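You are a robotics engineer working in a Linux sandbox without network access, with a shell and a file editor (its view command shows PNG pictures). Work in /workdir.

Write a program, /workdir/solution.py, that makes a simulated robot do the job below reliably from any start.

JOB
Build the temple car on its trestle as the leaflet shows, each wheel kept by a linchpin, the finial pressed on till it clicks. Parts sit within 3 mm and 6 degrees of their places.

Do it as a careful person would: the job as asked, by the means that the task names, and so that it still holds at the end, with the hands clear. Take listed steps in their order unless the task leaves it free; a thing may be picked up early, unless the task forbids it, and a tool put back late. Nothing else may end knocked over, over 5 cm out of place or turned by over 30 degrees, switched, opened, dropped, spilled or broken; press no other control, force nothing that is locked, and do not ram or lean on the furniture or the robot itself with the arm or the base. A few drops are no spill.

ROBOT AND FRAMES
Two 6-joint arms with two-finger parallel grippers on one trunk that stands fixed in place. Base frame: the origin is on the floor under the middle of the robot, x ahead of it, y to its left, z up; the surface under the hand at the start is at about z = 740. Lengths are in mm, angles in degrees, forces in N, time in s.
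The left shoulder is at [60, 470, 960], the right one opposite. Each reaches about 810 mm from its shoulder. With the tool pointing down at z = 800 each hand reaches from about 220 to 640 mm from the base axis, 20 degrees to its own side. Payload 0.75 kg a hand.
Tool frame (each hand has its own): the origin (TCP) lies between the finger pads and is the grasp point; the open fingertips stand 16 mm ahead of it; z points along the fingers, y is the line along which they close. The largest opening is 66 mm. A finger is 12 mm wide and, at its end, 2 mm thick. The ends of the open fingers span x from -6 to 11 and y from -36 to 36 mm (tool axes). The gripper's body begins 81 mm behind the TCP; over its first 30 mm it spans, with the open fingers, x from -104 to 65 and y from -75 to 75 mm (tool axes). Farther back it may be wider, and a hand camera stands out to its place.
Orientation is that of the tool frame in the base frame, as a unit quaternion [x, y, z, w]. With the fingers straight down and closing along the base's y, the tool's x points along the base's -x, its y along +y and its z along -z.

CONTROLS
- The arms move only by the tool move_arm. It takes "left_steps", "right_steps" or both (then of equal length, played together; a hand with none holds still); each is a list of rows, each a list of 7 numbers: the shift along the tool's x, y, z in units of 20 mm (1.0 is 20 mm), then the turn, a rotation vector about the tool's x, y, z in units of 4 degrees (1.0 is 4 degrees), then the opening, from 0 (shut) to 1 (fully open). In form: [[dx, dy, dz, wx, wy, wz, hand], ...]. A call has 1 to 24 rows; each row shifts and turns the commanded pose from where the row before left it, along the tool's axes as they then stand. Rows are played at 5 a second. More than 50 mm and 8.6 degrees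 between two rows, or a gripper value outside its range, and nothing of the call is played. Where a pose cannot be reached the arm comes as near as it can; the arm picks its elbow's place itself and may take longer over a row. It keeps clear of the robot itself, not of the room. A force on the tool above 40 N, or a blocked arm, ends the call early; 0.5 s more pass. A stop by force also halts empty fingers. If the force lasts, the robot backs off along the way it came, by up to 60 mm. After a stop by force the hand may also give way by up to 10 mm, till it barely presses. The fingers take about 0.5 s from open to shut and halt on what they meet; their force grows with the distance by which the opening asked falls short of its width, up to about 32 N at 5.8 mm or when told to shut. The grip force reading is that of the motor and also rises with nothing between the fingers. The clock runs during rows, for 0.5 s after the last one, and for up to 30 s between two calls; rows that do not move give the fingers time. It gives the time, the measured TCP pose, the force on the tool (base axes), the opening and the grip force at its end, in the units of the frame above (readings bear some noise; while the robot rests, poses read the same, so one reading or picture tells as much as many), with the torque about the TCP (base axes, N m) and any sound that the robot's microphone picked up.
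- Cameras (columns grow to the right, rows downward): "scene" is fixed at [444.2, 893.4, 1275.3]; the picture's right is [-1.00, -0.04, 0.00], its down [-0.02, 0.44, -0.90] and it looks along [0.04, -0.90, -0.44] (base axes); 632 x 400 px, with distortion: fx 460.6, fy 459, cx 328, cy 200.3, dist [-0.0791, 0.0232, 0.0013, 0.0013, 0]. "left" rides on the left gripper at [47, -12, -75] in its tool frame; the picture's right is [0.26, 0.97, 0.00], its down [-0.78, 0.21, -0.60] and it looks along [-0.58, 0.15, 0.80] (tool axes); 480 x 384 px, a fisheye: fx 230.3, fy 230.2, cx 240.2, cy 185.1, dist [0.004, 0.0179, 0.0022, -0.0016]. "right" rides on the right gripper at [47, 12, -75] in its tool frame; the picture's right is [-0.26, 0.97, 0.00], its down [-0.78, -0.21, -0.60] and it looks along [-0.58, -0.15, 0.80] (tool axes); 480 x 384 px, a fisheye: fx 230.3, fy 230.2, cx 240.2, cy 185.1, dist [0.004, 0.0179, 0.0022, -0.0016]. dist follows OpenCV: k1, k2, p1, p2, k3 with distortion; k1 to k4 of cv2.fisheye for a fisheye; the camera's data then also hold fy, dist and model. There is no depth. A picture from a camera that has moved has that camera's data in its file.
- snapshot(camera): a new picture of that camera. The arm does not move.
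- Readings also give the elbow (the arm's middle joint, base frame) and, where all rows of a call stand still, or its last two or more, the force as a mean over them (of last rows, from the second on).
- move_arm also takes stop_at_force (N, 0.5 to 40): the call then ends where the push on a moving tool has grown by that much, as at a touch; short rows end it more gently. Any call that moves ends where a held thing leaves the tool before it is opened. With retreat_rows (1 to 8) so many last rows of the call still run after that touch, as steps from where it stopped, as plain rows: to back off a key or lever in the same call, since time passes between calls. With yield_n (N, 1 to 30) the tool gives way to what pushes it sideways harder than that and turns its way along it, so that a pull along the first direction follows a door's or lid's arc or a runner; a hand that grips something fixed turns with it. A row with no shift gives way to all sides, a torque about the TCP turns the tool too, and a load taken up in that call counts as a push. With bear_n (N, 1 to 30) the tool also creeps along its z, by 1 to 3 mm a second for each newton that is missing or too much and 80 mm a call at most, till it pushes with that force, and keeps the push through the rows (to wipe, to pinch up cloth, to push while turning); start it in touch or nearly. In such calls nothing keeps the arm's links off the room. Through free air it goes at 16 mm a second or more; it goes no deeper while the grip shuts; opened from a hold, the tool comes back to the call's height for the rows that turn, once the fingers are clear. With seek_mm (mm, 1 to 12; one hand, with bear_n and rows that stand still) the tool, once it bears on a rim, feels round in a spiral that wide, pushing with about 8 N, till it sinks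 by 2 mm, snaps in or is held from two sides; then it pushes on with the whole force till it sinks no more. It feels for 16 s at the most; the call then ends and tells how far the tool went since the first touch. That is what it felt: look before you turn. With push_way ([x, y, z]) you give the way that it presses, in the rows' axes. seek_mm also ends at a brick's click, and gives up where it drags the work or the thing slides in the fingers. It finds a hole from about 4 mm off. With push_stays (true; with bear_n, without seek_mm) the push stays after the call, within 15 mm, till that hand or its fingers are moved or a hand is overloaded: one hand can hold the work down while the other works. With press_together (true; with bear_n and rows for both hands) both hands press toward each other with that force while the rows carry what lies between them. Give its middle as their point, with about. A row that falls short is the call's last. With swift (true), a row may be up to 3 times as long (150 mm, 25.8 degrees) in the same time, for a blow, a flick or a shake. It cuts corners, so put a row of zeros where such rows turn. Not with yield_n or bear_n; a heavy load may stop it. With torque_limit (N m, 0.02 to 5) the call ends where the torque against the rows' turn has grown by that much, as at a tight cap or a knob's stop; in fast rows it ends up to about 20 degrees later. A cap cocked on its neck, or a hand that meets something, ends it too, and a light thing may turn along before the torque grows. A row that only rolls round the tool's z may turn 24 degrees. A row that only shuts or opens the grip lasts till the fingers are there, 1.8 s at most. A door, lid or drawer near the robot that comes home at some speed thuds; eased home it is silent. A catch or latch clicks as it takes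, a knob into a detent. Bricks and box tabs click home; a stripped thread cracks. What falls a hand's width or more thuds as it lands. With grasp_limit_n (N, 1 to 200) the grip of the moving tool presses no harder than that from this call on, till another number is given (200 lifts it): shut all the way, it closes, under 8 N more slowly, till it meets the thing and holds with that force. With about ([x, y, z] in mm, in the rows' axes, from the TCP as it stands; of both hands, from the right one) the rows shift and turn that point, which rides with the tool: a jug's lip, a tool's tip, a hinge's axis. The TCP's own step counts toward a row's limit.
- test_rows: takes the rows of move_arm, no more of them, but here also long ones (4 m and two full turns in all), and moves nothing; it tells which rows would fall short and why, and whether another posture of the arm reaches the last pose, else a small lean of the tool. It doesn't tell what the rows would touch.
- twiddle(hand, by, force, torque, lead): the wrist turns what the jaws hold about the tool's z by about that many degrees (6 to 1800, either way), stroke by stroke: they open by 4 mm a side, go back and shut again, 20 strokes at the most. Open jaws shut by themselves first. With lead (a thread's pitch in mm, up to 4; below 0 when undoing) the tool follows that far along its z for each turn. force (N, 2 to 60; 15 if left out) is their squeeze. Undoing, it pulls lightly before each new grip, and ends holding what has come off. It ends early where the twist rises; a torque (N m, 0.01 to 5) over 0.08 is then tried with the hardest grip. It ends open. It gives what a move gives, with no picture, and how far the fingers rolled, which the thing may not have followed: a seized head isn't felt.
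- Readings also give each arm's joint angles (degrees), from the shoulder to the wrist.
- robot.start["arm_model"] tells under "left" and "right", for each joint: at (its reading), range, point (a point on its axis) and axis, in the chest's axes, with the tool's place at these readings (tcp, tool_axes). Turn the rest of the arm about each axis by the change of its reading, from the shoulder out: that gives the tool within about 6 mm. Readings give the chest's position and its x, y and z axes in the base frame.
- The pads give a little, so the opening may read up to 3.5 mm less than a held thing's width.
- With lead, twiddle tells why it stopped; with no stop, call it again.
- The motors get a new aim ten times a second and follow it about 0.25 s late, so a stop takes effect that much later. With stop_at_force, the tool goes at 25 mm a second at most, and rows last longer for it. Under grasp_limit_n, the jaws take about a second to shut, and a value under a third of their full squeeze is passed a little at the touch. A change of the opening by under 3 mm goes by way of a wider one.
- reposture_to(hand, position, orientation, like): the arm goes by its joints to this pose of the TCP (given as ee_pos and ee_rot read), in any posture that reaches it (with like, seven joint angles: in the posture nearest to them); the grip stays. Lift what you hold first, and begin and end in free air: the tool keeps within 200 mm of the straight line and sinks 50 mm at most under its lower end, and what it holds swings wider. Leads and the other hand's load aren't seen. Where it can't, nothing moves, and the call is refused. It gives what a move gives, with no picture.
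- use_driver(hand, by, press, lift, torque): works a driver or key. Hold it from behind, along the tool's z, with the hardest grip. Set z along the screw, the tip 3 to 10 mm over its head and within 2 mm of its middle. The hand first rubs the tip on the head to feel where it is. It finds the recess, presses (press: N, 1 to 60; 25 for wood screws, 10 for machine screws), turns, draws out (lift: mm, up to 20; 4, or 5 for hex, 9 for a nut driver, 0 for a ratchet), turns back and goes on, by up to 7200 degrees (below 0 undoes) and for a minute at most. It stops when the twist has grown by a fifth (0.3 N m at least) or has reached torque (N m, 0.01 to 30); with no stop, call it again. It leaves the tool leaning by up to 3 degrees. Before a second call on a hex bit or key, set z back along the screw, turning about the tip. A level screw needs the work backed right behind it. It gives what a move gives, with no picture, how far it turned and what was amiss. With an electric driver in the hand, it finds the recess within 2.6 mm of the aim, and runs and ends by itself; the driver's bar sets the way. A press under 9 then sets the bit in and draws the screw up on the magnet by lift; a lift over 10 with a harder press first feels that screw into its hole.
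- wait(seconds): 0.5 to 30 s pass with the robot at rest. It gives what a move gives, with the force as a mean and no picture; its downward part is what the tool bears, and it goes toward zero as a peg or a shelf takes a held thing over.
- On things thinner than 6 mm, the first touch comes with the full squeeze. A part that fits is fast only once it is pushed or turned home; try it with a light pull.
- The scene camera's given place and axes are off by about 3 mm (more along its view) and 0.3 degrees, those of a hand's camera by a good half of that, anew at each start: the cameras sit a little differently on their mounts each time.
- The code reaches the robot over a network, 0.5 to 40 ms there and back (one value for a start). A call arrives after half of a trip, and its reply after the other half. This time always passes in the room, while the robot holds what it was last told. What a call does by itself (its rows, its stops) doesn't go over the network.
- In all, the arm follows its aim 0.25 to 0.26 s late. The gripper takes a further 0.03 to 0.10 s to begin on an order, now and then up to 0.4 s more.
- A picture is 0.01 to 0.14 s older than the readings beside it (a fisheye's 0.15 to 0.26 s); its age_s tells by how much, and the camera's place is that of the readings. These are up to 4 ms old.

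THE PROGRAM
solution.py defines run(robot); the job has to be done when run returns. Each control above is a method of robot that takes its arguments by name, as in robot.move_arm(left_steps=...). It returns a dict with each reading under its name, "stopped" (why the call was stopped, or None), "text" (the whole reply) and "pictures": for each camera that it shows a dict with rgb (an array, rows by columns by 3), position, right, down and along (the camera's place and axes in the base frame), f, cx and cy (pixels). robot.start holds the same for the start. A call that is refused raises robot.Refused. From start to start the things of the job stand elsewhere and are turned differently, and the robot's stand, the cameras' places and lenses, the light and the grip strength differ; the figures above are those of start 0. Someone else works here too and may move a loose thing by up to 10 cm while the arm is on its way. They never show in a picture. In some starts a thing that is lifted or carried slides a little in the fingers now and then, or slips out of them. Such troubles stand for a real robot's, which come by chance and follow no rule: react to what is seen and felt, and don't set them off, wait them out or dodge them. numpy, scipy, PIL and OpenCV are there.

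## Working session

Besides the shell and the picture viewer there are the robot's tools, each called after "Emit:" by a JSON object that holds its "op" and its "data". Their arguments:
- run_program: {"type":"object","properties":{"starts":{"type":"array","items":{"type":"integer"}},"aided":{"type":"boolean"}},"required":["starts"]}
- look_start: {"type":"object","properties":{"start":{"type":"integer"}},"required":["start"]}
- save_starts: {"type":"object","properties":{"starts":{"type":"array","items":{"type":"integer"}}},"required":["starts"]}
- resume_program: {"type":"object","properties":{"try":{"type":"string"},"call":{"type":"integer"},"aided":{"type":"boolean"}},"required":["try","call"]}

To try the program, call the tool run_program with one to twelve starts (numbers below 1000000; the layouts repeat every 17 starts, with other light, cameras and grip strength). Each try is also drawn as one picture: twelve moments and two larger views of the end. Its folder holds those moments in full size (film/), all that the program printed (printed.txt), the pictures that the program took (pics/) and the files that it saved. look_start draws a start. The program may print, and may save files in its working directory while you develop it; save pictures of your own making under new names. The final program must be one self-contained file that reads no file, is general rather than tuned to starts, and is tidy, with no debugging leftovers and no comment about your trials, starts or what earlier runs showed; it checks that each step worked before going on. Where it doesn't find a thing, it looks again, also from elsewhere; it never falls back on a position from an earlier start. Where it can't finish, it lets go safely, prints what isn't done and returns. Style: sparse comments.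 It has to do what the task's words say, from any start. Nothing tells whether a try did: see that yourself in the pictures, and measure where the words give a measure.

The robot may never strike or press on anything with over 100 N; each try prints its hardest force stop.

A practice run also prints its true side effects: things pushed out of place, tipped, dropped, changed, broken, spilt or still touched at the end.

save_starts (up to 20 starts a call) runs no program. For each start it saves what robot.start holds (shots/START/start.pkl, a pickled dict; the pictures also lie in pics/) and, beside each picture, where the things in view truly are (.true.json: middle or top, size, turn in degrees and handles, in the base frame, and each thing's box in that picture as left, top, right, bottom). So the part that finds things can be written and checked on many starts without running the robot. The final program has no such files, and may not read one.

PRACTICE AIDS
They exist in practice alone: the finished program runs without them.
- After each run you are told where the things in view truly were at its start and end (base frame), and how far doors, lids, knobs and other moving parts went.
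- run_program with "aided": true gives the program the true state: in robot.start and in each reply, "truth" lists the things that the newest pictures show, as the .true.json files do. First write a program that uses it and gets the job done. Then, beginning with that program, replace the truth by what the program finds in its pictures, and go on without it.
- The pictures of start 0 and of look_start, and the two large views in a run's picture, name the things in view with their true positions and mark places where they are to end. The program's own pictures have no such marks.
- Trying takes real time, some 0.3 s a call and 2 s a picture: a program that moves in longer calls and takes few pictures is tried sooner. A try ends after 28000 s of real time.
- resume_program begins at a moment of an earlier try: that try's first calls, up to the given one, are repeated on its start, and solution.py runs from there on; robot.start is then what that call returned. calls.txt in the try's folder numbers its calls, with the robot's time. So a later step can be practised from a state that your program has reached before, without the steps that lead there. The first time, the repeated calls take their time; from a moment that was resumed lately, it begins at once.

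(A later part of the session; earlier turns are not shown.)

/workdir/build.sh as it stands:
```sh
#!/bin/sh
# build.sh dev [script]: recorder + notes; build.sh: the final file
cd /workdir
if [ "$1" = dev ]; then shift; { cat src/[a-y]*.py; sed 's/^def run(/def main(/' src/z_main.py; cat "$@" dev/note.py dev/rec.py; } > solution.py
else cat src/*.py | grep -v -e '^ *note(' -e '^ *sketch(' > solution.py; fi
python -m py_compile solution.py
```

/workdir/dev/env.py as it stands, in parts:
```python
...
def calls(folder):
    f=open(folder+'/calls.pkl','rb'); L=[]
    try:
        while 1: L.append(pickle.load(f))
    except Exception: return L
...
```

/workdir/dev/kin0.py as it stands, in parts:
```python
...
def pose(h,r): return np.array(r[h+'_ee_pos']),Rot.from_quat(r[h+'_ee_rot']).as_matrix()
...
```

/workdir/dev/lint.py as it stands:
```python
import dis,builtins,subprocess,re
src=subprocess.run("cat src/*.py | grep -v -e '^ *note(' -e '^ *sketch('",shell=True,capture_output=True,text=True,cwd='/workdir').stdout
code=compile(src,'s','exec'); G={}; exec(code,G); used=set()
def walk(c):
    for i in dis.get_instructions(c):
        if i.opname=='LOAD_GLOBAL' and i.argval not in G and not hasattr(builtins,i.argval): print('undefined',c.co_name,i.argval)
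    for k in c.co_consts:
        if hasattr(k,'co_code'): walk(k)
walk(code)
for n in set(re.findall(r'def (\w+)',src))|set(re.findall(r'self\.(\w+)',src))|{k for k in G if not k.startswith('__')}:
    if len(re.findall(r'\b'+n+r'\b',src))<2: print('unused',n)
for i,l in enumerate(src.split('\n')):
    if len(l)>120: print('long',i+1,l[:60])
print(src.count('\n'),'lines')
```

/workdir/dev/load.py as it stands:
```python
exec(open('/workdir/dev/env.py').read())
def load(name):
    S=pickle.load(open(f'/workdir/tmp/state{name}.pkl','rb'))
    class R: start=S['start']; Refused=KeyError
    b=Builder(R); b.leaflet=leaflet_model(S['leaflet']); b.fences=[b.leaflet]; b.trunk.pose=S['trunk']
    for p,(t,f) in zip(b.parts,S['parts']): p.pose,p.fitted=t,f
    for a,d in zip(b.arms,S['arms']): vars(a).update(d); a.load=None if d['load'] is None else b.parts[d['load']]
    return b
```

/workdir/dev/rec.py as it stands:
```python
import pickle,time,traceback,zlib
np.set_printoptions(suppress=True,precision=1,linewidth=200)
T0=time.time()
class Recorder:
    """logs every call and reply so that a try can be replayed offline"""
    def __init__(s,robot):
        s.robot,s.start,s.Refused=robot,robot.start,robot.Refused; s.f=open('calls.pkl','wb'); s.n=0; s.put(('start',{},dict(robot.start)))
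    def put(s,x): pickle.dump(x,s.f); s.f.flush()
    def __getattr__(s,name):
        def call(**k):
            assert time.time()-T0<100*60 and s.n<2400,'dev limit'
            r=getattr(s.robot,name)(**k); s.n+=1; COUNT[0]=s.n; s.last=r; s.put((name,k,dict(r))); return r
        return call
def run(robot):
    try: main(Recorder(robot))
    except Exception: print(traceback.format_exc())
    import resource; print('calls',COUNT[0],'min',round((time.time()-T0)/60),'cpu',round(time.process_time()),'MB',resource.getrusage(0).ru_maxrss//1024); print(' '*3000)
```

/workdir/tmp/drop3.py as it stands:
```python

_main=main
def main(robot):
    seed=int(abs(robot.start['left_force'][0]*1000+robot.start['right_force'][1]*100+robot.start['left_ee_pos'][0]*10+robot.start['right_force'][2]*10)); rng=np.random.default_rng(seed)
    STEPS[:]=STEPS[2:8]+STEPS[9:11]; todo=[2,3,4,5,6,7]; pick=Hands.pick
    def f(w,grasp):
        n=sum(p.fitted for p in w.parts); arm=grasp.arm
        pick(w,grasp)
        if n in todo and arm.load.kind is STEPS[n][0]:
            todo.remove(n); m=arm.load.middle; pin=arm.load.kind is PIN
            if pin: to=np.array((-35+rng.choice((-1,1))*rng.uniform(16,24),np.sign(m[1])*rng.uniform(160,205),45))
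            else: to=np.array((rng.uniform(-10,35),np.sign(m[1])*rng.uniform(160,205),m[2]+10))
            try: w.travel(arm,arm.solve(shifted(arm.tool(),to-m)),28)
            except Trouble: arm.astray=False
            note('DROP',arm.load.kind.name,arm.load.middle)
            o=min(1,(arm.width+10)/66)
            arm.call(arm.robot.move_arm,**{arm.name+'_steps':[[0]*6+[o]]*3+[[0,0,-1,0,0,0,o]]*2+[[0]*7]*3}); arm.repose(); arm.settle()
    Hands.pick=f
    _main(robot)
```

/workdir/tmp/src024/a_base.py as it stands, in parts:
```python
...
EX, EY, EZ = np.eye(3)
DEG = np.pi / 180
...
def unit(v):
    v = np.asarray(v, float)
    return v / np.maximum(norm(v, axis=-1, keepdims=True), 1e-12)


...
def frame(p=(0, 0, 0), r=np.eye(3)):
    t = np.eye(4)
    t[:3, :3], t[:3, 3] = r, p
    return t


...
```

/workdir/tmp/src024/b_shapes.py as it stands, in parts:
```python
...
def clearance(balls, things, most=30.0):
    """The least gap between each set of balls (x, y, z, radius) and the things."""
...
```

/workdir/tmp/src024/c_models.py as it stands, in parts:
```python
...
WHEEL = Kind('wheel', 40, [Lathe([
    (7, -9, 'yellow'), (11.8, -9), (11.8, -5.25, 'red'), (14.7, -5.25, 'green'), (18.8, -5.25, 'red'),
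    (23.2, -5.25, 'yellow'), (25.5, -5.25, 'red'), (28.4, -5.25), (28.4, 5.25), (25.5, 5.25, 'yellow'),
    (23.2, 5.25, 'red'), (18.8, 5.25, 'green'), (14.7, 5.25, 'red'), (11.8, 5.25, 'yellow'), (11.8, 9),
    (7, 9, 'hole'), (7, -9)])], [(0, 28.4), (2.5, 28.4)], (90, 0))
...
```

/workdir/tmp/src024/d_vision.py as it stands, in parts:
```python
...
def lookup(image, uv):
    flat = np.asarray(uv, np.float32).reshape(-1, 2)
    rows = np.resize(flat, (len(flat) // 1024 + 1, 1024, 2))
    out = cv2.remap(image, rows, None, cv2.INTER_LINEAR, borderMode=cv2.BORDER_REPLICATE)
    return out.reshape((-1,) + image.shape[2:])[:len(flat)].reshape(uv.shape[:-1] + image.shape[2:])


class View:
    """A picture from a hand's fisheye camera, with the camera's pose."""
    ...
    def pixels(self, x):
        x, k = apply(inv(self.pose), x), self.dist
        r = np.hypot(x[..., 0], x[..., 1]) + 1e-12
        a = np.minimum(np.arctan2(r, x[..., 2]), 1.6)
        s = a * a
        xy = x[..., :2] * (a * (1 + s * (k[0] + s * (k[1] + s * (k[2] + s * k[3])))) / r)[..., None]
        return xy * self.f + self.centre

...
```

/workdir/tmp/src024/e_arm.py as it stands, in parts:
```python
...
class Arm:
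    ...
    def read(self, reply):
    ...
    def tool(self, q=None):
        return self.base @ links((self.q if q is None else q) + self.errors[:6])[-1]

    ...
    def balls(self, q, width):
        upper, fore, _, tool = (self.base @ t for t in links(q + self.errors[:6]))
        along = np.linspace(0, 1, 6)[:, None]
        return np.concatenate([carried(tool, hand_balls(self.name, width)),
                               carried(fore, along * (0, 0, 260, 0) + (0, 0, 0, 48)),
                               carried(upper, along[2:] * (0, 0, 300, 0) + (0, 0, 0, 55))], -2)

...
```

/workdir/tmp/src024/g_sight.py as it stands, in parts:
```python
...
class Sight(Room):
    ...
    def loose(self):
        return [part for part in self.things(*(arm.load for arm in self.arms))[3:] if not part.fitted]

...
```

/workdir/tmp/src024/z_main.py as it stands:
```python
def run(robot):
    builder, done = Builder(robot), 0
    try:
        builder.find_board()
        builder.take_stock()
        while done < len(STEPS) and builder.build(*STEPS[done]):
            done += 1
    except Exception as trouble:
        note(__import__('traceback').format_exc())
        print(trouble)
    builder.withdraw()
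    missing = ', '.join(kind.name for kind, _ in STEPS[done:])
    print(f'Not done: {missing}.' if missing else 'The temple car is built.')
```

```bash
cd /workdir && python dev/state.py 024 168 tmp/drop3.py 414 gripped && cat > tmp/w7.py <<'EOF'
exec(open('/workdir/dev/load.py').read())
b=load('024_168')
for p in b.loose():
    if p.kind is WHEEL:
        print(p.middle,p.pose[:3,2])
        for a in b.arms:
            B=a.balls(a.q,a.width); g=clearance(B[:,None],[p],200.); k=g.argmin(); print('  ',a.name,g[k],B[k],k,len(B))
a=b.arms[1]; print(a.tool(),a.q/DEG)
EOF
python tmp/w7.py; python - <<'EOF'
import pickle,numpy as np
f=open('/workdir/runs/024_start168/calls.pkl','rb')
for n in range(422):
    c=pickle.load(f); r=c[2]
    if (n>402 or n in(380,381,382,383,390)) and 'right_ee_pos' in r: print(n,r['clock'],r['right_ee_pos'],r['right_elbow'],r['right_force'],r['left_force'],r.get('heard'))
EOF
ls runs/024_start168/film
```

```text
ended 414 SystemExit()
[-168.8    29.35   27.95] [-0.68  0.74 -0.  ]
   left 47.15627778073495 [-116.99   88.74   18.54    3.45] 76 105
   right 30.447072122864967 [-203.24   26.17   76.41    1.07] 60 105
[-197.69 -162.7    28.25] [-0.95 -0.31  0.  ]
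   left 200.0 [-38.09  95.66  96.44  16.  ] 0 105
   right 138.1277413428557 [-263.6   -17.55  113.72   14.  ] 94 105
[[  -0.74   -0.17    0.66 -220.17]
 [   0.07    0.95    0.32   53.55]
 [  -0.67    0.28   -0.69   95.97]
 [   0.      0.      0.      1.  ]] [ 79.67  46.16  71.55 -59.02  46.06 108.22]
380 545.8 [284.7, 72.6, 868.3] [101.8, -238.9, 1156.0] [-1.1, -9.1, 1.4] [1.3, -0.5, 0.0] None
381 547.7 [290.5, 108.4, 852.0] [105.9, -216.0, 1124.0] [-1.1, -6.4, -0.7] [1.2, -1.3, 0.3] None
382 548.7 [290.6, 108.6, 852.3] [105.9, -216.0, 1124.0] [-0.9, -5.7, -0.7] [-1.5, 1.9, 3.0] None
383 549.4 [290.7, 108.7, 852.5] [105.9, -216.0, 1124.0] [0.0, -4.8, -0.3] [0.4, 0.2, 3.0] None
390 554.1 [290.9, 109.0, 853.6] [105.9, -216.0, 1124.0] [0.0, -2.0, -1.0] [-3.6, 3.1, 2.2] None
405 567.8 [290.9, 109.5, 854.9] [105.9, -216.0, 1125.1] [-0.6, 0.1, -0.2] [0.6, -0.1, -0.5] None
407 569.1 [290.9, 109.5, 855.0] [105.9, -216.0, 1125.1] [0.0, 0.3, 0.1] [1.8, -0.4, 3.4] None
408 570.1 [290.9, 109.5, 855.0] [105.9, -216.0, 1125.1] [0.0, 0.1, -0.7] [1.6, -0.6, 2.6] None
409 571.0 [291.0, 109.5, 855.1] [105.9, -216.0, 1125.1] [0.1, 0.0, -1.3] [1.3, -0.7, 2.4] None
410 571.8 [291.0, 109.5, 855.1] [105.9, -216.0, 1125.1] [0.1, 0.0, -0.2] [1.2, 0.1, 2.5] None
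411 572.5 [291.0, 109.5, 855.2] [105.9, -216.0, 1125.1] [0.3, 0.1, -0.5] [2.2, 0.0, 1.7] None
412 573.2 [291.0, 109.5, 855.2] [105.9, -216.0, 1125.1] [-0.2, 0.2, 0.2] [0.3, 2.2, 5.9] None
413 574.1 [291.0, 109.5, 855.2] [105.9, -216.0, 1125.1] [0.8, 0.1, -0.5] [-0.1, -0.1, -1.2] None
414 575.3 [291.0, 109.5, 855.3] [105.9, -216.0, 1125.1] [-0.2, 0.2, -0.7] [0.3, 0.5, 0.2] thud
415 576.4 [291.0, 109.5, 855.3] [105.9, -216.0, 1125.1] [0.4, -0.4, -0.1] [-0.3, 0.2, -3.7] None
416 577.4 [291.0, 109.5, 855.3] [105.9, -216.0, 1125.1] [0.8, 0.1, -0.8] [-0.7, 1.5, -5.3] None
417 578.3 [291.0, 109.5, 855.4] [105.9, -216.0, 1125.1] [-0.2, -0.3, -1.1] [-0.1, 0.9, -4.8] None
418 579.2 [291.0, 109.5, 855.4] [105.9, -216.0, 1125.1] [-0.1, 0.2, 0.3] [0.7, 0.3, -4.6] None
419 584.6 [290.9, 109.4, 855.7] [105.9, -217.0, 1125.0] [0.6, -0.4, -0.4] [6.5, -2.5, -4.0] None
420 586.7 [290.9, 109.4, 855.7] [105.9, -217.0, 1125.0] [-0.2, -0.1, -0.2] [3.7, -2.5, -1.6] None
421 589.1 [371.6, 99.9, 882.7] [144.1, -226.1, 1125.2] [-0.8, -3.3, -0.8] [1.9, -1.0, -2.2] None
00_0s.png
01_42s.png
02_102s.png
03_143s.png
04_202s.png
05_282s.png
06_353s.png
07_497s.png
08_693s.png
09_867s.png
10_1013s.png
11_1148s.png
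```

```bash
cd /workdir && python dev/lint.py && cp -r src tmp/src025 && ./build.sh && cp solution.py tmp/solution_025.py && grep -n -E "note\(|sketch|truth|open\(|pickle" solution.py | head; grep -n "#" solution.py | cut -c1-130; wc -l solution.py
```

```text
1860 lines
108:# ---------------------------------------------------------------- shapes
289:# ---------------------------------------------------------------- the kit, in the frame of its board
430:# ---------------------------------------------------------------- pictures
722:# ---------------------------------------------------------------- arms
964:# ---------------------------------------------------------------- getting about
1091:# ---------------------------------------------------------------- seeing
1321:# ---------------------------------------------------------------- picking up
1494:# ---------------------------------------------------------------- putting on
1554:        # As the light falls, a linchpin's shank is darker or brighter than the table behind it.
1630:# ---------------------------------------------------------------- the job
1860 solution.py
```

Emit:
{"op": "run_program", "data": {"starts": [170,171,172,173,174,175,176,177,178,179,180,181], "aided": false}}

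```text
start 170: the program ran to its end; ended at 1114 s after 993 calls; force stops 0; side effects: none; picture: runs/025_start170/film.png
truly, at the start (base frame, mm): red wheel middle [379.0, 114.0, 786.0], turned 145.0 degrees; black linchpin middle [479.0, 208.0, 779.0], turned -90.0 degrees; red wheel middle [389.0, 263.0, 786.0], turned -90.0 degrees; black linchpin middle [479.0, 253.0, 779.0], turned -90.0 degrees; red wheel middle [342.0, 9.0, 786.0], turned 158.0 degrees; black linchpin middle [479.0, -112.0, 779.0], turned -90.0 degrees; red wheel middle [294.0, -151.0, 768.0], turned 167.0 degrees; black linchpin middle [479.0, -157.0, 779.0], turned -90.0 degrees; green pillar middle [569.0, 203.0, 806.0], turned -90.0 degrees; green pillar middle [569.0, 258.0, 806.0], turned -90.0 degrees; green pillar middle [569.0, -107.0, 806.0], turned -90.0 degrees; green pillar middle [569.0, -162.0, 806.0], turned -90.0 degrees; lotus seat middle [427.0, 190.0, 782.0], turned 53.0 degrees; car roof middle [384.0, 381.0, 803.0], turned -75.0 degrees; orange dome middle [302.0, -247.0, 761.0], turned 121.0 degrees; blue dome middle [518.0, -296.0, 766.0], turned -27.0 degrees
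truly, at the end (base frame, mm): red wheel middle [467.0, 111.0, 789.0], turned 90.0 degrees; black linchpin middle [466.0, 130.0, 795.0], turned -68.0 degrees; red wheel middle [562.0, 111.0, 789.0], turned 90.0 degrees; black linchpin middle [562.0, 130.0, 795.0], turned -73.0 degrees; red wheel middle [466.0, -14.0, 789.0], turned 91.0 degrees; black linchpin middle [467.0, -34.0, 795.0], turned 15.0 degrees; red wheel middle [562.0, -14.0, 789.0], turned 90.0 degrees; black linchpin middle [563.0, -33.0, 795.0], turned -103.0 degrees; green pillar middle [477.0, 86.0, 854.0], turned -106.0 degrees; green pillar middle [553.0, 86.0, 854.0], turned -91.0 degrees; green pillar middle [476.0, 10.0, 854.0], turned -74.0 degrees; green pillar middle [552.0, 10.0, 854.0], turned -93.0 degrees; lotus seat middle [515.0, 48.0, 844.0], turned 24.0 degrees; car roof middle [514.0, 48.0, 933.0], turned -1.0 degrees; orange dome middle [515.0, 49.0, 921.0], turned 11.0 degrees; blue dome middle [514.0, 49.0, 938.0], turned -29.0 degrees
The temple car is built.

start 171: the program ran to its end; ended at 1190 s after 985 calls; force stops 0; side effects: none; picture: runs/025_start171/film.png
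truly, at the start (base frame, mm): red wheel middle [392.0, 126.0, 786.0], turned -83.0 degrees; black linchpin middle [479.0, 208.0, 779.0], turned -90.0 degrees; red wheel middle [404.0, 294.0, 786.0], turned -104.0 degrees; black linchpin middle [479.0, 253.0, 779.0], turned -90.0 degrees; red wheel middle [436.0, -108.0, 786.0], turned 171.0 degrees; black linchpin middle [479.0, -112.0, 779.0], turned -90.0 degrees; red wheel middle [331.0, -131.0, 786.0], turned -157.0 degrees; black linchpin middle [479.0, -157.0, 779.0], turned -90.0 degrees; green pillar middle [569.0, 203.0, 806.0], turned -90.0 degrees; green pillar middle [569.0, 258.0, 806.0], turned -90.0 degrees; green pillar middle [569.0, -107.0, 806.0], turned -90.0 degrees; green pillar middle [569.0, -162.0, 806.0], turned -90.0 degrees; lotus seat middle [659.0, 252.0, 757.0], turned -88.0 degrees; car roof middle [442.0, 402.0, 803.0], turned 104.0 degrees; orange dome middle [664.0, -241.0, 749.0], turned 97.0 degrees; blue dome middle [566.0, -326.0, 766.0], turned 146.0 degrees
truly, at the end (base frame, mm): red wheel middle [467.0, 111.0, 789.0], turned -90.0 degrees; black linchpin middle [467.0, 130.0, 795.0], turned 141.0 degrees; red wheel middle [562.0, 110.0, 789.0], turned 90.0 degrees; black linchpin middle [563.0, 130.0, 795.0], turned -51.0 degrees; red wheel middle [563.0, -13.0, 789.0], turned -90.0 degrees; black linchpin middle [466.0, -34.0, 795.0], turned 13.0 degrees; red wheel middle [466.0, -14.0, 789.0], turned 90.0 degrees; black linchpin middle [562.0, -33.0, 795.0], turned -104.0 degrees; green pillar middle [477.0, 87.0, 854.0], turned -107.0 degrees; green pillar middle [553.0, 87.0, 854.0], turned -93.0 degrees; green pillar middle [477.0, 10.0, 854.0], turned -79.0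 degrees; green pillar middle [553.0, 10.0, 854.0], turned -110.0 degrees; lotus seat middle [515.0, 48.0, 844.0], turned -117.0 degrees; car roof middle [515.0, 49.0, 933.0], turned 180.0 degrees; orange dome middle [515.0, 49.0, 921.0], turned 146.0 degrees; blue dome middle [516.0, 49.0, 938.0], turned 153.0 degrees
the wheel has slid in the fingers
the wheel has slid in the fingers
the blue dome has slid in the fingers
The temple car is built.

start 172: the program ran to its end; ended at 1217 s after 1010 calls; force stops 0; side effects: none; picture: runs/025_start172/film.png
truly, at the start (base frame, mm): red wheel middle [321.0, 248.0, 786.0], turned -173.0 degrees; black linchpin middle [479.0, 308.0, 779.0], turned -90.0 degrees; red wheel middle [361.0, 407.0, 786.0], turned 7.0 degrees; black linchpin middle [479.0, 353.0, 779.0], turned -90.0 degrees; red wheel middle [349.0, 42.0, 786.0], turned -18.0 degrees; black linchpin middle [479.0, -12.0, 779.0], turned -90.0 degrees; red wheel middle [357.0, -59.0, 787.0], turned 154.0 degrees; black linchpin middle [479.0, -57.0, 779.0], turned -90.0 degrees; green pillar middle [569.0, 303.0, 806.0], turned -90.0 degrees; green pillar middle [569.0, 358.0, 806.0], turned -90.0 degrees; green pillar middle [569.0, -7.0, 806.0], turned -90.0 degrees; green pillar middle [569.0, -62.0, 806.0], turned -90.0 degrees; lotus seat middle [356.0, 320.0, 782.0], turned 75.0 degrees; car roof middle [544.0, 473.0, 812.0], turned -90.0 degrees; orange dome middle [596.0, -246.0, 767.0], turned 144.0 degrees; blue dome middle [417.0, 31.0, 766.0], turned 60.0 degrees
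truly, at the end (base frame, mm): red wheel middle [466.0, 210.0, 789.0], turned -90.0 degrees; black linchpin middle [466.0, 230.0, 795.0], turned 109.0 degrees; red wheel middle [562.0, 210.0, 789.0], turned 90.0 degrees; black linchpin middle [563.0, 231.0, 795.0], turned 90.0 degrees; red wheel middle [467.0, 87.0, 789.0], turned -90.0 degrees; red wheel middle [562.0, 87.0, 789.0], turned -90.0 degrees; black linchpin middle [562.0, 66.0, 795.0], turned -154.0 degrees; green pillar middle [476.0, 187.0, 854.0], turned -110.0 degrees; green pillar middle [553.0, 186.0, 854.0], turned -99.0 degrees; green pillar middle [553.0, 110.0, 854.0], turned -27.0 degrees; green pillar middle [476.0, 110.0, 854.0], turned -55.0 degrees; lotus seat middle [514.0, 149.0, 844.0], turned 13.0 degrees; car roof middle [515.0, 148.0, 933.0], turned -90.0 degrees; orange dome middle [515.0, 148.0, 921.0], turned 135.0 degrees; blue dome middle [515.0, 148.0, 938.0], turned 9.0 degrees; white dome middle [514.0, 148.0, 958.0], turned 23.0 degrees
the finial is not where it was seen
The temple car is built.

start 173: the program ran to its end; ended at 1102 s after 953 calls; force stops 0; side effects: none; picture: runs/025_start173/film.png
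truly, at the start (base frame, mm): red wheel middle [329.0, 194.0, 786.0], turned -116.0 degrees; black linchpin middle [479.0, 208.0, 779.0], turned -90.0 degrees; red wheel middle [349.0, 320.0, 786.0], turned -42.0 degrees; black linchpin middle [479.0, 253.0, 779.0], turned -90.0 degrees; red wheel middle [389.0, -76.0, 786.0], turned -110.0 degrees; black linchpin middle [479.0, -112.0, 779.0], turned -90.0 degrees; red wheel middle [321.0, -167.0, 786.0], turned 76.0 degrees; black linchpin middle [479.0, -157.0, 779.0], turned -90.0 degrees; green pillar middle [569.0, 203.0, 806.0], turned -90.0 degrees; green pillar middle [569.0, 258.0, 806.0], turned -90.0 degrees; green pillar middle [569.0, -107.0, 806.0], turned -90.0 degrees; green pillar middle [569.0, -162.0, 806.0], turned -90.0 degrees; lotus seat middle [360.0, 127.0, 782.0], turned -99.0 degrees; car roof middle [544.0, 373.0, 812.0], turned -90.0 degrees; orange dome middle [625.0, -216.0, 767.0], turned 9.0 degrees; blue dome middle [374.0, -2.0, 766.0], turned -37.0 degrees
truly, at the end (base frame, mm): red wheel middle [466.0, 110.0, 789.0], turned 90.0 degrees; black linchpin middle [467.0, 130.0, 795.0], turned -76.0 degrees; red wheel middle [563.0, 110.0, 789.0], turned 90.0 degrees; black linchpin middle [563.0, 130.0, 795.0], turned -73.0 degrees; red wheel middle [466.0, -14.0, 789.0], turned -90.0 degrees; black linchpin middle [467.0, -34.0, 795.0], turned 13.0 degrees; red wheel middle [563.0, -13.0, 789.0], turned -90.0 degrees; black linchpin middle [563.0, -34.0, 795.0], turned -107.0 degrees; green pillar middle [477.0, 86.0, 854.0], turned -105.0 degrees; green pillar middle [553.0, 86.0, 854.0], turned -74.0 degrees; green pillar middle [476.0, 10.0, 854.0], turned -74.0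 degrees; green pillar middle [553.0, 10.0, 854.0], turned -123.0 degrees; lotus seat middle [515.0, 48.0, 844.0], turned -26.0 degrees; car roof middle [515.0, 47.0, 933.0], turned -90.0 degrees; orange dome middle [515.0, 47.0, 921.0], turned 50.0 degrees; blue dome middle [515.0, 47.0, 938.0], turned -36.0 degrees
The temple car is built.

start 174: the program ran to its end; ended at 1202 s after 1004 calls; force stops 0; side effects: none; picture: runs/025_start174/film.png
truly, at the start (base frame, mm): red wheel middle [406.0, 127.0, 786.0], turned 38.0 degrees; black linchpin middle [529.0, 208.0, 779.0], turned -90.0 degrees; red wheel middle [439.0, 263.0, 786.0], turned -90.0 degrees; black linchpin middle [529.0, 253.0, 779.0], turned -90.0 degrees; red wheel middle [380.0, -109.0, 786.0], turned 50.0 degrees; black linchpin middle [529.0, -112.0, 779.0], turned -90.0 degrees; red wheel middle [397.0, -188.0, 786.0], turned -2.0 degrees; black linchpin middle [529.0, -157.0, 779.0], turned -90.0 degrees; green pillar middle [619.0, 203.0, 806.0], turned -90.0 degrees; green pillar middle [619.0, 258.0, 806.0], turned -90.0 degrees; green pillar middle [619.0, -107.0, 806.0], turned -90.0 degrees; green pillar middle [619.0, -162.0, 806.0], turned -90.0 degrees; lotus seat middle [343.0, 285.0, 764.0], turned -157.0 degrees; car roof middle [463.0, 358.0, 803.0], turned -80.0 degrees; orange dome middle [369.0, -265.0, 767.0], turned 178.0 degrees; blue dome middle [472.0, -51.0, 766.0], turned -61.0 degrees
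truly, at the end (base frame, mm): red wheel middle [516.0, 111.0, 789.0], turned -90.0 degrees; black linchpin middle [517.0, 130.0, 795.0], turned 166.0 degrees; red wheel middle [612.0, 111.0, 789.0], turned 90.0 degrees; black linchpin middle [613.0, 130.0, 795.0], turned -76.0 degrees; red wheel middle [517.0, -13.0, 789.0], turned 90.0 degrees; black linchpin middle [517.0, -33.0, 795.0], turned -90.0 degrees; red wheel middle [613.0, -13.0, 789.0], turned 90.0 degrees; black linchpin middle [613.0, -33.0, 795.0], turned -131.0 degrees; green pillar middle [526.0, 87.0, 854.0], turned -101.0 degrees; green pillar middle [602.0, 87.0, 854.0], turned -86.0 degrees; green pillar middle [526.0, 10.0, 854.0], turned -73.0 degrees; green pillar middle [603.0, 11.0, 854.0], turned -108.0 degrees; lotus seat middle [565.0, 48.0, 844.0], turned 164.0 degrees; car roof middle [565.0, 48.0, 933.0], turned -180.0 degrees; orange dome middle [565.0, 48.0, 921.0], turned -103.0 degrees; blue dome middle [565.0, 48.0, 938.0], turned -47.0 degrees
the linchpin has slid in the fingers
the blue dome is not where it was seen
The temple car is built.

start 175: the program ran to its end; ended at 1053 s after 915 calls; force stops 0; side effects: none; picture: runs/025_start175/film.png
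truly, at the start (base frame, mm): red wheel middle [408.0, 8.0, 786.0], turned -4.0 degrees; black linchpin middle [479.0, 108.0, 779.0], turned -90.0 degrees; red wheel middle [333.0, 134.0, 786.0], turned 86.0 degrees; black linchpin middle [479.0, 153.0, 779.0], turned -90.0 degrees; red wheel middle [319.0, -240.0, 786.0], turned 111.0 degrees; black linchpin middle [479.0, -212.0, 779.0], turned -90.0 degrees; red wheel middle [293.0, -312.0, 768.0], turned 21.0 degrees; black linchpin middle [479.0, -257.0, 779.0], turned -90.0 degrees; green pillar middle [569.0, 103.0, 806.0], turned -90.0 degrees; green pillar middle [569.0, 158.0, 806.0], turned -90.0 degrees; green pillar middle [569.0, -207.0, 806.0], turned -90.0 degrees; green pillar middle [569.0, -262.0, 806.0], turned -90.0 degrees; lotus seat middle [337.0, 258.0, 782.0], turned 140.0 degrees; car roof middle [544.0, 273.0, 812.0], turned -90.0 degrees; orange dome middle [529.0, -418.0, 767.0], turned -68.0 degrees; blue dome middle [296.0, -138.0, 758.0], turned 49.0 degrees
truly, at the end (base frame, mm): red wheel middle [467.0, 10.0, 789.0], turned -90.0 degrees; black linchpin middle [467.0, 29.0, 795.0], turned -90.0 degrees; red wheel middle [563.0, 9.0, 789.0], turned 90.0 degrees; black linchpin middle [563.0, 29.0, 795.0], turned -78.0 degrees; red wheel middle [563.0, -114.0, 789.0], turned -90.0 degrees; black linchpin middle [467.0, -134.0, 795.0], turned -106.0 degrees; red wheel middle [466.0, -114.0, 789.0], turned -90.0 degrees; black linchpin middle [563.0, -134.0, 795.0], turned -108.0 degrees; green pillar middle [476.0, -14.0, 854.0], turned -108.0 degrees; green pillar middle [553.0, -14.0, 854.0], turned -122.0 degrees; green pillar middle [476.0, -90.0, 854.0], turned -74.0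 degrees; green pillar middle [553.0, -90.0, 854.0], turned -85.0 degrees; lotus seat middle [515.0, -53.0, 844.0], turned -157.0 degrees; car roof middle [515.0, -51.0, 933.0], turned 180.0 degrees; orange dome middle [515.0, -51.0, 921.0], turned -56.0 degrees; blue dome middle [515.0, -51.0, 938.0], turned -33.0 degrees
The temple car is built.

start 176: the program ran to its end; ended at 1120 s after 962 calls; force stops 0; side effects: none; picture: runs/025_start176/film.png
truly, at the start (base frame, mm): red wheel middle [348.0, -10.0, 786.0], turned 164.0 degrees; black linchpin middle [479.0, 108.0, 779.0], turned -90.0 degrees; red wheel middle [321.0, 150.0, 786.0], turned -146.0 degrees; black linchpin middle [479.0, 153.0, 779.0], turned -90.0 degrees; red wheel middle [429.0, -203.0, 786.0], turned -5.0 degrees; black linchpin middle [479.0, -212.0, 779.0], turned -90.0 degrees; red wheel middle [389.0, -267.0, 786.0], turned -90.0 degrees; black linchpin middle [479.0, -257.0, 779.0], turned -90.0 degrees; green pillar middle [569.0, 103.0, 806.0], turned -90.0 degrees; green pillar middle [569.0, 158.0, 806.0], turned -90.0 degrees; green pillar middle [569.0, -207.0, 806.0], turned -90.0 degrees; green pillar middle [569.0, -262.0, 806.0], turned -90.0 degrees; lotus seat middle [535.0, 369.0, 782.0], turned -178.0 degrees; car roof middle [544.0, 273.0, 812.0], turned -90.0 degrees; orange dome middle [627.0, -233.0, 767.0], turned -158.0 degrees; blue dome middle [516.0, -333.0, 766.0], turned 76.0 degrees
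truly, at the end (base frame, mm): red wheel middle [467.0, 10.0, 789.0], turned 90.0 degrees; black linchpin middle [467.0, 29.0, 795.0], turned -90.0 degrees; red wheel middle [562.0, 9.0, 789.0], turned 90.0 degrees; black linchpin middle [563.0, 29.0, 795.0], turned -72.0 degrees; red wheel middle [467.0, -115.0, 789.0], turned 90.0 degrees; black linchpin middle [467.0, -134.0, 795.0], turned -119.0 degrees; red wheel middle [563.0, -116.0, 789.0], turned -90.0 degrees; black linchpin middle [563.0, -134.0, 795.0], turned 61.0 degrees; green pillar middle [477.0, -14.0, 854.0], turned -107.0 degrees; green pillar middle [553.0, -14.0, 854.0], turned -121.0 degrees; green pillar middle [476.0, -90.0, 854.0], turned -71.0 degrees; green pillar middle [552.0, -91.0, 854.0], turned -112.0 degrees; lotus seat middle [514.0, -52.0, 844.0], turned -179.0 degrees; car roof middle [514.0, -53.0, 934.0], turned -180.0 degrees; orange dome middle [514.0, -52.0, 921.0], turned -138.0 degrees; blue dome middle [515.0, -53.0, 938.0], turned 32.0 degrees
The temple car is built.

start 177: the program ran to its end; ended at 1118 s after 962 calls; force stops 0; side effects: none; picture: runs/025_start177/film.png
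truly, at the start (base frame, mm): red wheel middle [350.0, 156.0, 786.0], turned -81.0 degrees; black linchpin middle [479.0, 258.0, 779.0], turned -90.0 degrees; red wheel middle [331.0, 299.0, 786.0], turned 111.0 degrees; black linchpin middle [479.0, 303.0, 779.0], turned -90.0 degrees; red wheel middle [321.0, 11.0, 786.0], turned 76.0 degrees; black linchpin middle [479.0, -62.0, 779.0], turned -90.0 degrees; red wheel middle [426.0, -89.0, 786.0], turned -28.0 degrees; black linchpin middle [479.0, -107.0, 779.0], turned -90.0 degrees; green pillar middle [569.0, 253.0, 806.0], turned -90.0 degrees; green pillar middle [569.0, 308.0, 806.0], turned -90.0 degrees; green pillar middle [569.0, -57.0, 806.0], turned -90.0 degrees; green pillar middle [569.0, -112.0, 806.0], turned -90.0 degrees; lotus seat middle [358.0, 108.0, 782.0], turned 91.0 degrees; car roof middle [544.0, 423.0, 812.0], turned -90.0 degrees; orange dome middle [517.0, 7.0, 767.0], turned 145.0 degrees; blue dome middle [305.0, -119.0, 761.0], turned 27.0 degrees
truly, at the end (base frame, mm): red wheel middle [467.0, 160.0, 789.0], turned -90.0 degrees; red wheel middle [563.0, 160.0, 789.0], turned -90.0 degrees; red wheel middle [466.0, 36.0, 789.0], turned 90.0 degrees; black linchpin middle [465.0, 17.0, 795.0], turned -90.0 degrees; red wheel middle [562.0, 36.0, 789.0], turned 90.0 degrees; black linchpin middle [562.0, 16.0, 795.0], turned -28.0 degrees; green pillar middle [476.0, 136.0, 854.0], turned -105.0 degrees; green pillar middle [553.0, 136.0, 854.0], turned -81.0 degrees; green pillar middle [476.0, 60.0, 854.0], turned -68.0 degrees; green pillar middle [552.0, 60.0, 854.0], turned -103.0 degrees; lotus seat middle [514.0, 98.0, 844.0], turned 142.0 degrees; car roof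 middle [514.0, 99.0, 934.0], turned 180.0 degrees; orange dome middle [514.0, 98.0, 921.0], turned 171.0 degrees; blue dome middle [515.0, 99.0, 938.0], turned 77.0 degrees; white dome middle [514.0, 99.0, 958.0], turned -136.0 degrees; gold finial middle [514.0, 99.0, 987.0], turned -40.0 degrees
The temple car is built.

start 178: the program ran to its end; ended at 1051 s after 906 calls; force stops 0; side effects: none; picture: runs/025_start178/film.png
truly, at the start (base frame, mm): red wheel middle [377.0, 138.0, 786.0], turned 72.0 degrees; black linchpin middle [529.0, 158.0, 779.0], turned -90.0 degrees; red wheel middle [405.0, 316.0, 786.0], turned -60.0 degrees; black linchpin middle [529.0, 203.0, 779.0], turned -90.0 degrees; red wheel middle [435.0, -65.0, 786.0], turned 107.0 degrees; black linchpin middle [529.0, -162.0, 779.0], turned -90.0 degrees; red wheel middle [366.0, -219.0, 786.0], turned -29.0 degrees; black linchpin middle [529.0, -207.0, 779.0], turned -90.0 degrees; green pillar middle [619.0, 153.0, 806.0], turned -90.0 degrees; green pillar middle [619.0, 208.0, 806.0], turned -90.0 degrees; green pillar middle [619.0, -157.0, 806.0], turned -90.0 degrees; green pillar middle [619.0, -212.0, 806.0], turned -90.0 degrees; lotus seat middle [396.0, 52.0, 782.0], turned 130.0 degrees; car roof middle [594.0, 323.0, 812.0], turned -90.0 degrees; orange dome middle [569.0, -368.0, 767.0], turned -127.0 degrees; white dome middle [711.0, -289.0, 751.0], turned -99.0 degrees
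truly, at the end (base frame, mm): red wheel middle [516.0, 59.0, 789.0], turned 90.0 degrees; black linchpin middle [517.0, 80.0, 795.0], turned 167.0 degrees; red wheel middle [612.0, 59.0, 789.0], turned -90.0 degrees; black linchpin middle [612.0, 80.0, 795.0], turned -51.0 degrees; red wheel middle [516.0, -64.0, 789.0], turned 89.0 degrees; black linchpin middle [517.0, -84.0, 795.0], turned 13.0 degrees; red wheel middle [612.0, -64.0, 789.0], turned 90.0 degrees; black linchpin middle [612.0, -85.0, 795.0], turned -132.0 degrees; green pillar middle [526.0, 36.0, 854.0], turned -105.0 degrees; green pillar middle [603.0, 36.0, 854.0], turned -124.0 degrees; green pillar middle [527.0, -40.0, 854.0], turned -75.0 degrees; green pillar middle [603.0, -40.0, 854.0], turned -105.0 degrees; lotus seat middle [565.0, -3.0, 844.0], turned 170.0 degrees; car roof middle [565.0, -2.0, 933.0], turned -180.0 degrees; orange dome middle [565.0, -2.0, 921.0], turned -116.0 degrees; blue dome middle [565.0, -1.0, 938.0], turned 18.0 degrees
The temple car is built.

start 179: the program ran to its end; ended at 1075 s after 937 calls; force stops 0; side effects: none; picture: runs/025_start179/film.png
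truly, at the start (base frame, mm): red wheel middle [375.0, 36.0, 786.0], turned 85.0 degrees; black linchpin middle [479.0, 108.0, 779.0], turned -90.0 degrees; red wheel middle [362.0, 184.0, 786.0], turned 104.0 degrees; black linchpin middle [479.0, 153.0, 779.0], turned -90.0 degrees; red wheel middle [358.0, -195.0, 786.0], turned -27.0 degrees; black linchpin middle [479.0, -212.0, 779.0], turned -90.0 degrees; red wheel middle [331.0, -308.0, 786.0], turned 35.0 degrees; black linchpin middle [479.0, -257.0, 779.0], turned -90.0 degrees; green pillar middle [569.0, 103.0, 806.0], turned -90.0 degrees; green pillar middle [569.0, 158.0, 806.0], turned -90.0 degrees; green pillar middle [569.0, -207.0, 806.0], turned -90.0 degrees; green pillar middle [569.0, -262.0, 806.0], turned -90.0 degrees; lotus seat middle [383.0, 298.0, 782.0], turned 136.0 degrees; car roof middle [544.0, 273.0, 812.0], turned -90.0 degrees; orange dome middle [466.0, -414.0, 767.0], turned 151.0 degrees; blue dome middle [296.0, -149.0, 757.0], turned -63.0 degrees
truly, at the end (base frame, mm): red wheel middle [467.0, 10.0, 789.0], turned 90.0 degrees; black linchpin middle [466.0, 30.0, 795.0], turned 166.0 degrees; red wheel middle [563.0, 10.0, 789.0], turned 90.0 degrees; black linchpin middle [563.0, 30.0, 795.0], turned -77.0 degrees; red wheel middle [467.0, -114.0, 789.0], turned -90.0 degrees; black linchpin middle [467.0, -133.0, 795.0], turned -107.0 degrees; red wheel middle [562.0, -115.0, 789.0], turned -90.0 degrees; black linchpin middle [563.0, -134.0, 795.0], turned -109.0 degrees; green pillar middle [477.0, -14.0, 854.0], turned -101.0 degrees; green pillar middle [553.0, -14.0, 854.0], turned -122.0 degrees; green pillar middle [476.0, -90.0, 854.0], turned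 -71.0 degrees; green pillar middle [553.0, -90.0, 854.0], turned -89.0 degrees; lotus seat middle [514.0, -52.0, 844.0], turned -163.0 degrees; car roof middle [515.0, -51.0, 933.0], turned -90.0 degrees; orange dome middle [515.0, -51.0, 921.0], turned 158.0 degrees; blue dome middle [515.0, -51.0, 938.0], turned -148.0 degrees
The temple car is built.

start 180: the program ran to its end; ended at 1045 s after 938 calls; force stops 0; side effects: none; picture: runs/025_start180/film.png
truly, at the start (base frame, mm): red wheel middle [331.0, 149.0, 786.0], turned -69.0 degrees; black linchpin middle [479.0, 208.0, 779.0], turned -90.0 degrees; red wheel middle [412.0, 301.0, 786.0], turned 100.0 degrees; black linchpin middle [479.0, 253.0, 779.0], turned -90.0 degrees; red wheel middle [371.0, -12.0, 786.0], turned -62.0 degrees; black linchpin middle [479.0, -112.0, 779.0], turned -90.0 degrees; red wheel middle [389.0, -135.0, 786.0], turned 121.0 degrees; black linchpin middle [479.0, -157.0, 779.0], turned -90.0 degrees; green pillar middle [569.0, 203.0, 806.0], turned -90.0 degrees; green pillar middle [569.0, 258.0, 806.0], turned -90.0 degrees; green pillar middle [569.0, -107.0, 806.0], turned -90.0 degrees; green pillar middle [569.0, -162.0, 806.0], turned -90.0 degrees; lotus seat middle [629.0, 245.0, 782.0], turned 136.0 degrees; car roof middle [544.0, 373.0, 812.0], turned -90.0 degrees; orange dome middle [643.0, -334.0, 763.0], turned -129.0 degrees; blue dome middle [643.0, -192.0, 761.0], turned 47.0 degrees
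truly, at the end (base frame, mm): red wheel middle [466.0, 111.0, 789.0], turned -90.0 degrees; black linchpin middle [467.0, 131.0, 795.0], turned -60.0 degrees; red wheel middle [562.0, 110.0, 789.0], turned -90.0 degrees; black linchpin middle [563.0, 130.0, 795.0], turned 118.0 degrees; red wheel middle [466.0, -14.0, 789.0], turned -90.0 degrees; black linchpin middle [466.0, -34.0, 795.0], turned 16.0 degrees; red wheel middle [562.0, -13.0, 789.0], turned 90.0 degrees; black linchpin middle [562.0, -34.0, 795.0], turned -105.0 degrees; green pillar middle [477.0, 87.0, 854.0], turned -107.0 degrees; green pillar middle [553.0, 86.0, 854.0], turned -81.0 degrees; green pillar middle [476.0, 11.0, 854.0], turned -79.0 degrees; green pillar middle [553.0, 10.0, 854.0], turned -110.0 degrees; lotus seat middle [515.0, 48.0, 844.0], turned 96.0 degrees; car roof middle [515.0, 49.0, 933.0], turned -91.0 degrees; orange dome middle [515.0, 49.0, 921.0], turned -94.0 degrees; blue dome middle [515.0, 49.0, 938.0], turned 47.0 degrees
The temple car is built.

start 181: the program ran to its end; ended at 1165 s after 991 calls; force stops 0; side effects: none; picture: runs/025_start181/film.png
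truly, at the start (base frame, mm): red wheel middle [368.0, 113.0, 786.0], turned -106.0 degrees; black linchpin middle [479.0, 208.0, 779.0], turned -90.0 degrees; red wheel middle [319.0, 228.0, 786.0], turned -160.0 degrees; black linchpin middle [479.0, 253.0, 779.0], turned -90.0 degrees; red wheel middle [389.0, -102.0, 786.0], turned -90.0 degrees; black linchpin middle [479.0, -112.0, 779.0], turned -90.0 degrees; red wheel middle [419.0, -135.0, 786.0], turned 92.0 degrees; black linchpin middle [479.0, -157.0, 779.0], turned -90.0 degrees; green pillar middle [569.0, 203.0, 806.0], turned -90.0 degrees; green pillar middle [569.0, 258.0, 806.0], turned -90.0 degrees; green pillar middle [569.0, -107.0, 806.0], turned -90.0 degrees; green pillar middle [569.0, -162.0, 806.0], turned -90.0 degrees; lotus seat middle [658.0, 211.0, 757.0], turned -90.0 degrees; car roof middle [372.0, 396.0, 803.0], turned -118.0 degrees; orange dome middle [304.0, -180.0, 762.0], turned 121.0 degrees; blue dome middle [663.0, -285.0, 748.0], turned -137.0 degrees
truly, at the end (base frame, mm): red wheel middle [467.0, 110.0, 789.0], turned -90.0 degrees; black linchpin middle [467.0, 130.0, 795.0], turned 140.0 degrees; red wheel middle [562.0, 110.0, 789.0], turned -90.0 degrees; black linchpin middle [562.0, 130.0, 795.0], turned -71.0 degrees; red wheel middle [562.0, -13.0, 789.0], turned 90.0 degrees; black linchpin middle [467.0, -33.0, 795.0], turned 12.0 degrees; red wheel middle [466.0, -13.0, 789.0], turned -90.0 degrees; black linchpin middle [563.0, -34.0, 795.0], turned -107.0 degrees; green pillar middle [476.0, 87.0, 854.0], turned -106.0 degrees; green pillar middle [553.0, 87.0, 854.0], turned -92.0 degrees; green pillar middle [477.0, 10.0, 854.0], turned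 -80.0 degrees; green pillar middle [553.0, 11.0, 854.0], turned -105.0 degrees; lotus seat middle [515.0, 48.0, 844.0], turned -150.0 degrees; car roof middle [515.0, 49.0, 934.0], turned 90.0 degrees; orange dome middle [515.0, 50.0, 921.0], turned 18.0 degrees; blue dome middle [515.0, 49.0, 938.0], turned -89.0 degrees
The temple car is built.
```

```bash
cd /workdir && cat dev/ends.py && python dev/ends.py 025; grep -l -i -E "thud" runs/025_*/calls.txt; head -c 400 runs/025_start170/calls.txt; for d in runs/025_*; do echo -n "$(grep -c -i snap\\b $d/calls.txt) "; done
```

```text
# ends.py RUN: the top of the car in the last two pictures of each try
import sys,glob,json,re,numpy as np,cv2
exec(open('/workdir/dev/env.py').read())
OFF={2:(0,100),4:(50,0),5:(0,-100),6:(0,-100),9:(0,-100),7:(0,50),16:(0,50),8:(50,-50)}
T=[]
for d in sorted(glob.glob(f'/workdir/runs/{sys.argv[1]}_start*')):
    s=int(d.split('start')[-1]); P=sorted(glob.glob(d+'/pics/*.png'),key=lambda p:int(p.split('/')[-1].split('_')[0]))[-1:]
    for p in P:
        j=json.load(open(p[:-4]+'.json')); j['rgb']=cv2.imread(p)[...,::-1]; j.setdefault('f',j.get('fx')); v=View(j)
        v.pose=frame(j['position'],np.c_[j['right'],j['down'],j['along']]); X=np.r_[np.add((514,48),OFF.get(s%17,(0,0))),950]
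        z=X-v.pose[:3,3]; x=unit(np.cross(z,EZ)); y=unit(np.cross(z,x)); g=np.linspace(-1,1,260)*95
        t=lookup(np.ascontiguousarray(v.raw),v.pixels(X+g[None,25:-25,None]*x+g[:,None,None]*y)).copy(); cv2.putText(t,str(s),(2,14),0,.5,(0,255,255)); T.append(t)
T+=[0*T[0]]*(-len(T)%6)
cv2.imwrite('/workdir/tmp/ends.png',np.vstack([np.hstack(T[i:i+6]) for i in range(0,len(T),6)])[...,::-1])
1 0.8 s reposture_to
2 1.5 s reposture_to
3 4.4 s move_arm
4 4.4 s snapshot
5 7.6 s move_arm
6 7.6 s snapshot
7 10.9 s move_arm
8 10.9 s snapshot
9 14.8 s move_arm
10 14.8 s snapshot
11 18.0 s move_arm
12 18.0 s snapshot
13 21.0 s move_arm
14 21.0 s snapshot
15 25.4 s move_arm
16 25.4 s snapshot
17 28.4 s move_arm
18 28.4 s snapshot
19 32.3 s move_arm
20 32.3 s snapshot
21 35.5 s move_arm
22 35.5 0 0 0 0 0 0 0 0 0 0 0 0 
```

View /workdir/tmp/ends.png

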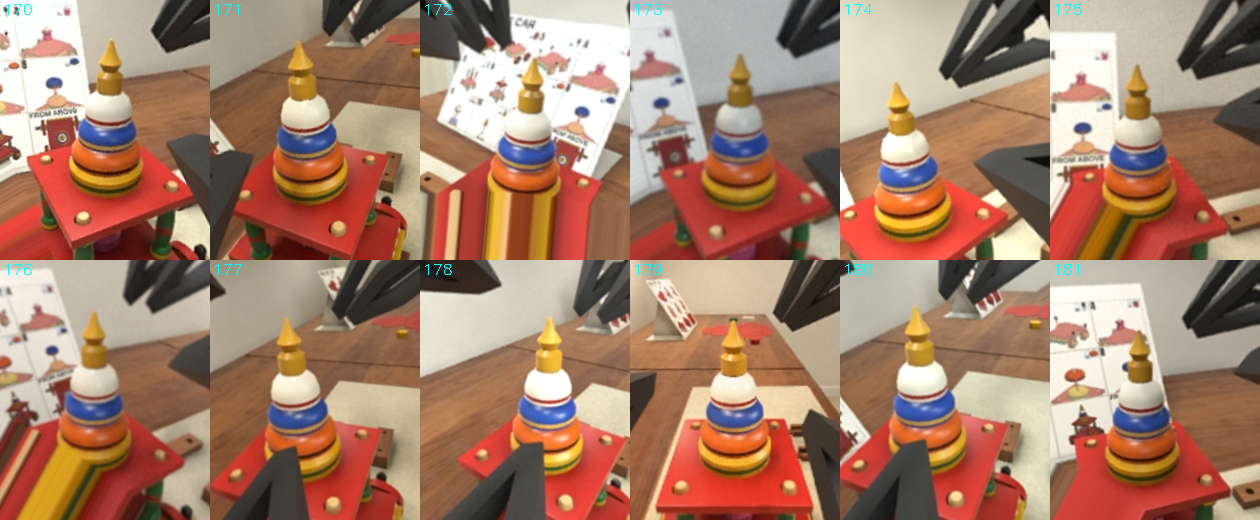

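```bash
cd /workdir && cat > dev/pinends.py <<'EOF'
# pinends.py RUN start:a,b ...: the last pictures that face a linchpin's place
import sys,glob,json
exec(open('/workdir/dev/env.py').read())
OFF={2:(0,100),4:(50,0),5:(0,-100),6:(0,-100),9:(0,-100),7:(0,50),16:(0,50),8:(50,-50)}; R=[]
for arg in sys.argv[2:]:
    s,b=map(int,arg.split(':')); T=[]
    P=sorted(glob.glob(f'/workdir/runs/{sys.argv[1]}_start{s}/pics/*.png'),key=lambda p:-int(p.split('/')[-1].split('_')[0]))
    X=np.r_[np.add((514,48+75*b),OFF.get(s%17,(0,0))),805]
    for p in P:
        j=json.load(open(p[:-4]+'.json')); z=X-np.array(j['position'])
        if -unit(z)[1]*b<0.12 or unit(z)@j['along']<0.75: continue
        j['rgb']=cv2.imread(p)[...,::-1]; j.setdefault('f',j.get('fx')); v=View(j); v.pose=frame(j['position'],np.c_[j['right'],j['down'],j['along']])
        x=unit(np.cross(z,EZ)); y=unit(np.cross(z,x)); g=np.linspace(-1,1,300)*100
        t=lookup(np.ascontiguousarray(v.raw),v.pixels(X+g[None,:,None]*x+g[30:-30,None,None]*y)).copy(); cv2.putText(t,f'{s} {p.split("/")[-1]} of {P[0].split("/")[-1]}',(2,14),0,.45,(0,255,255)); T.append(t)
        if len(T)==3: break
    R.append(np.hstack(T))
cv2.imwrite('/workdir/tmp/pinends.png',np.vstack(R)[...,::-1])
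EOF
python dev/pinends.py 025 172:-1 177:1
```

```text
(no output)
```

View /workdir/tmp/pinends.png

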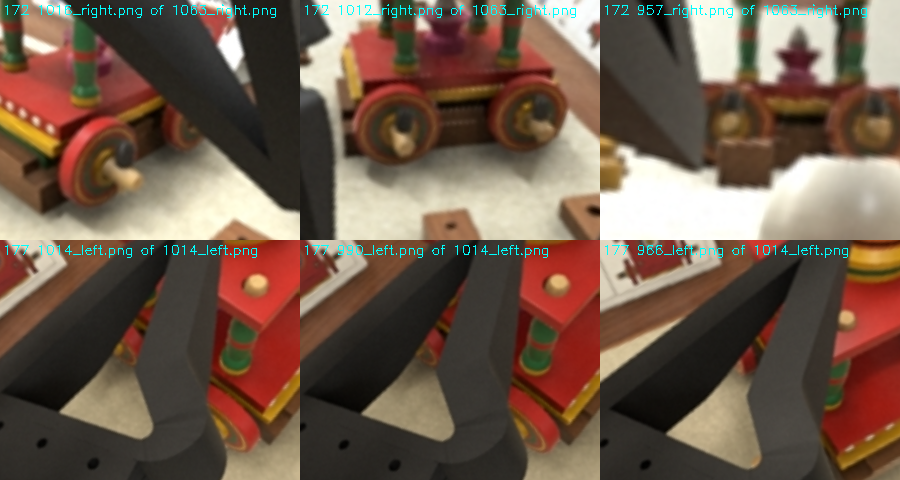

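```bash
cd /workdir && sed -i 's/if len(T)==3: break/if len(T)==18: break/; s/R.append(np.hstack(T))/R+=[cv2.resize(np.hstack(T[i:i+6]),None,fx=.75,fy=.75) for i in (0,6,12)]/' dev/pinends.py && python dev/pinends.py 025 177:1
```

```text
(no output)
```

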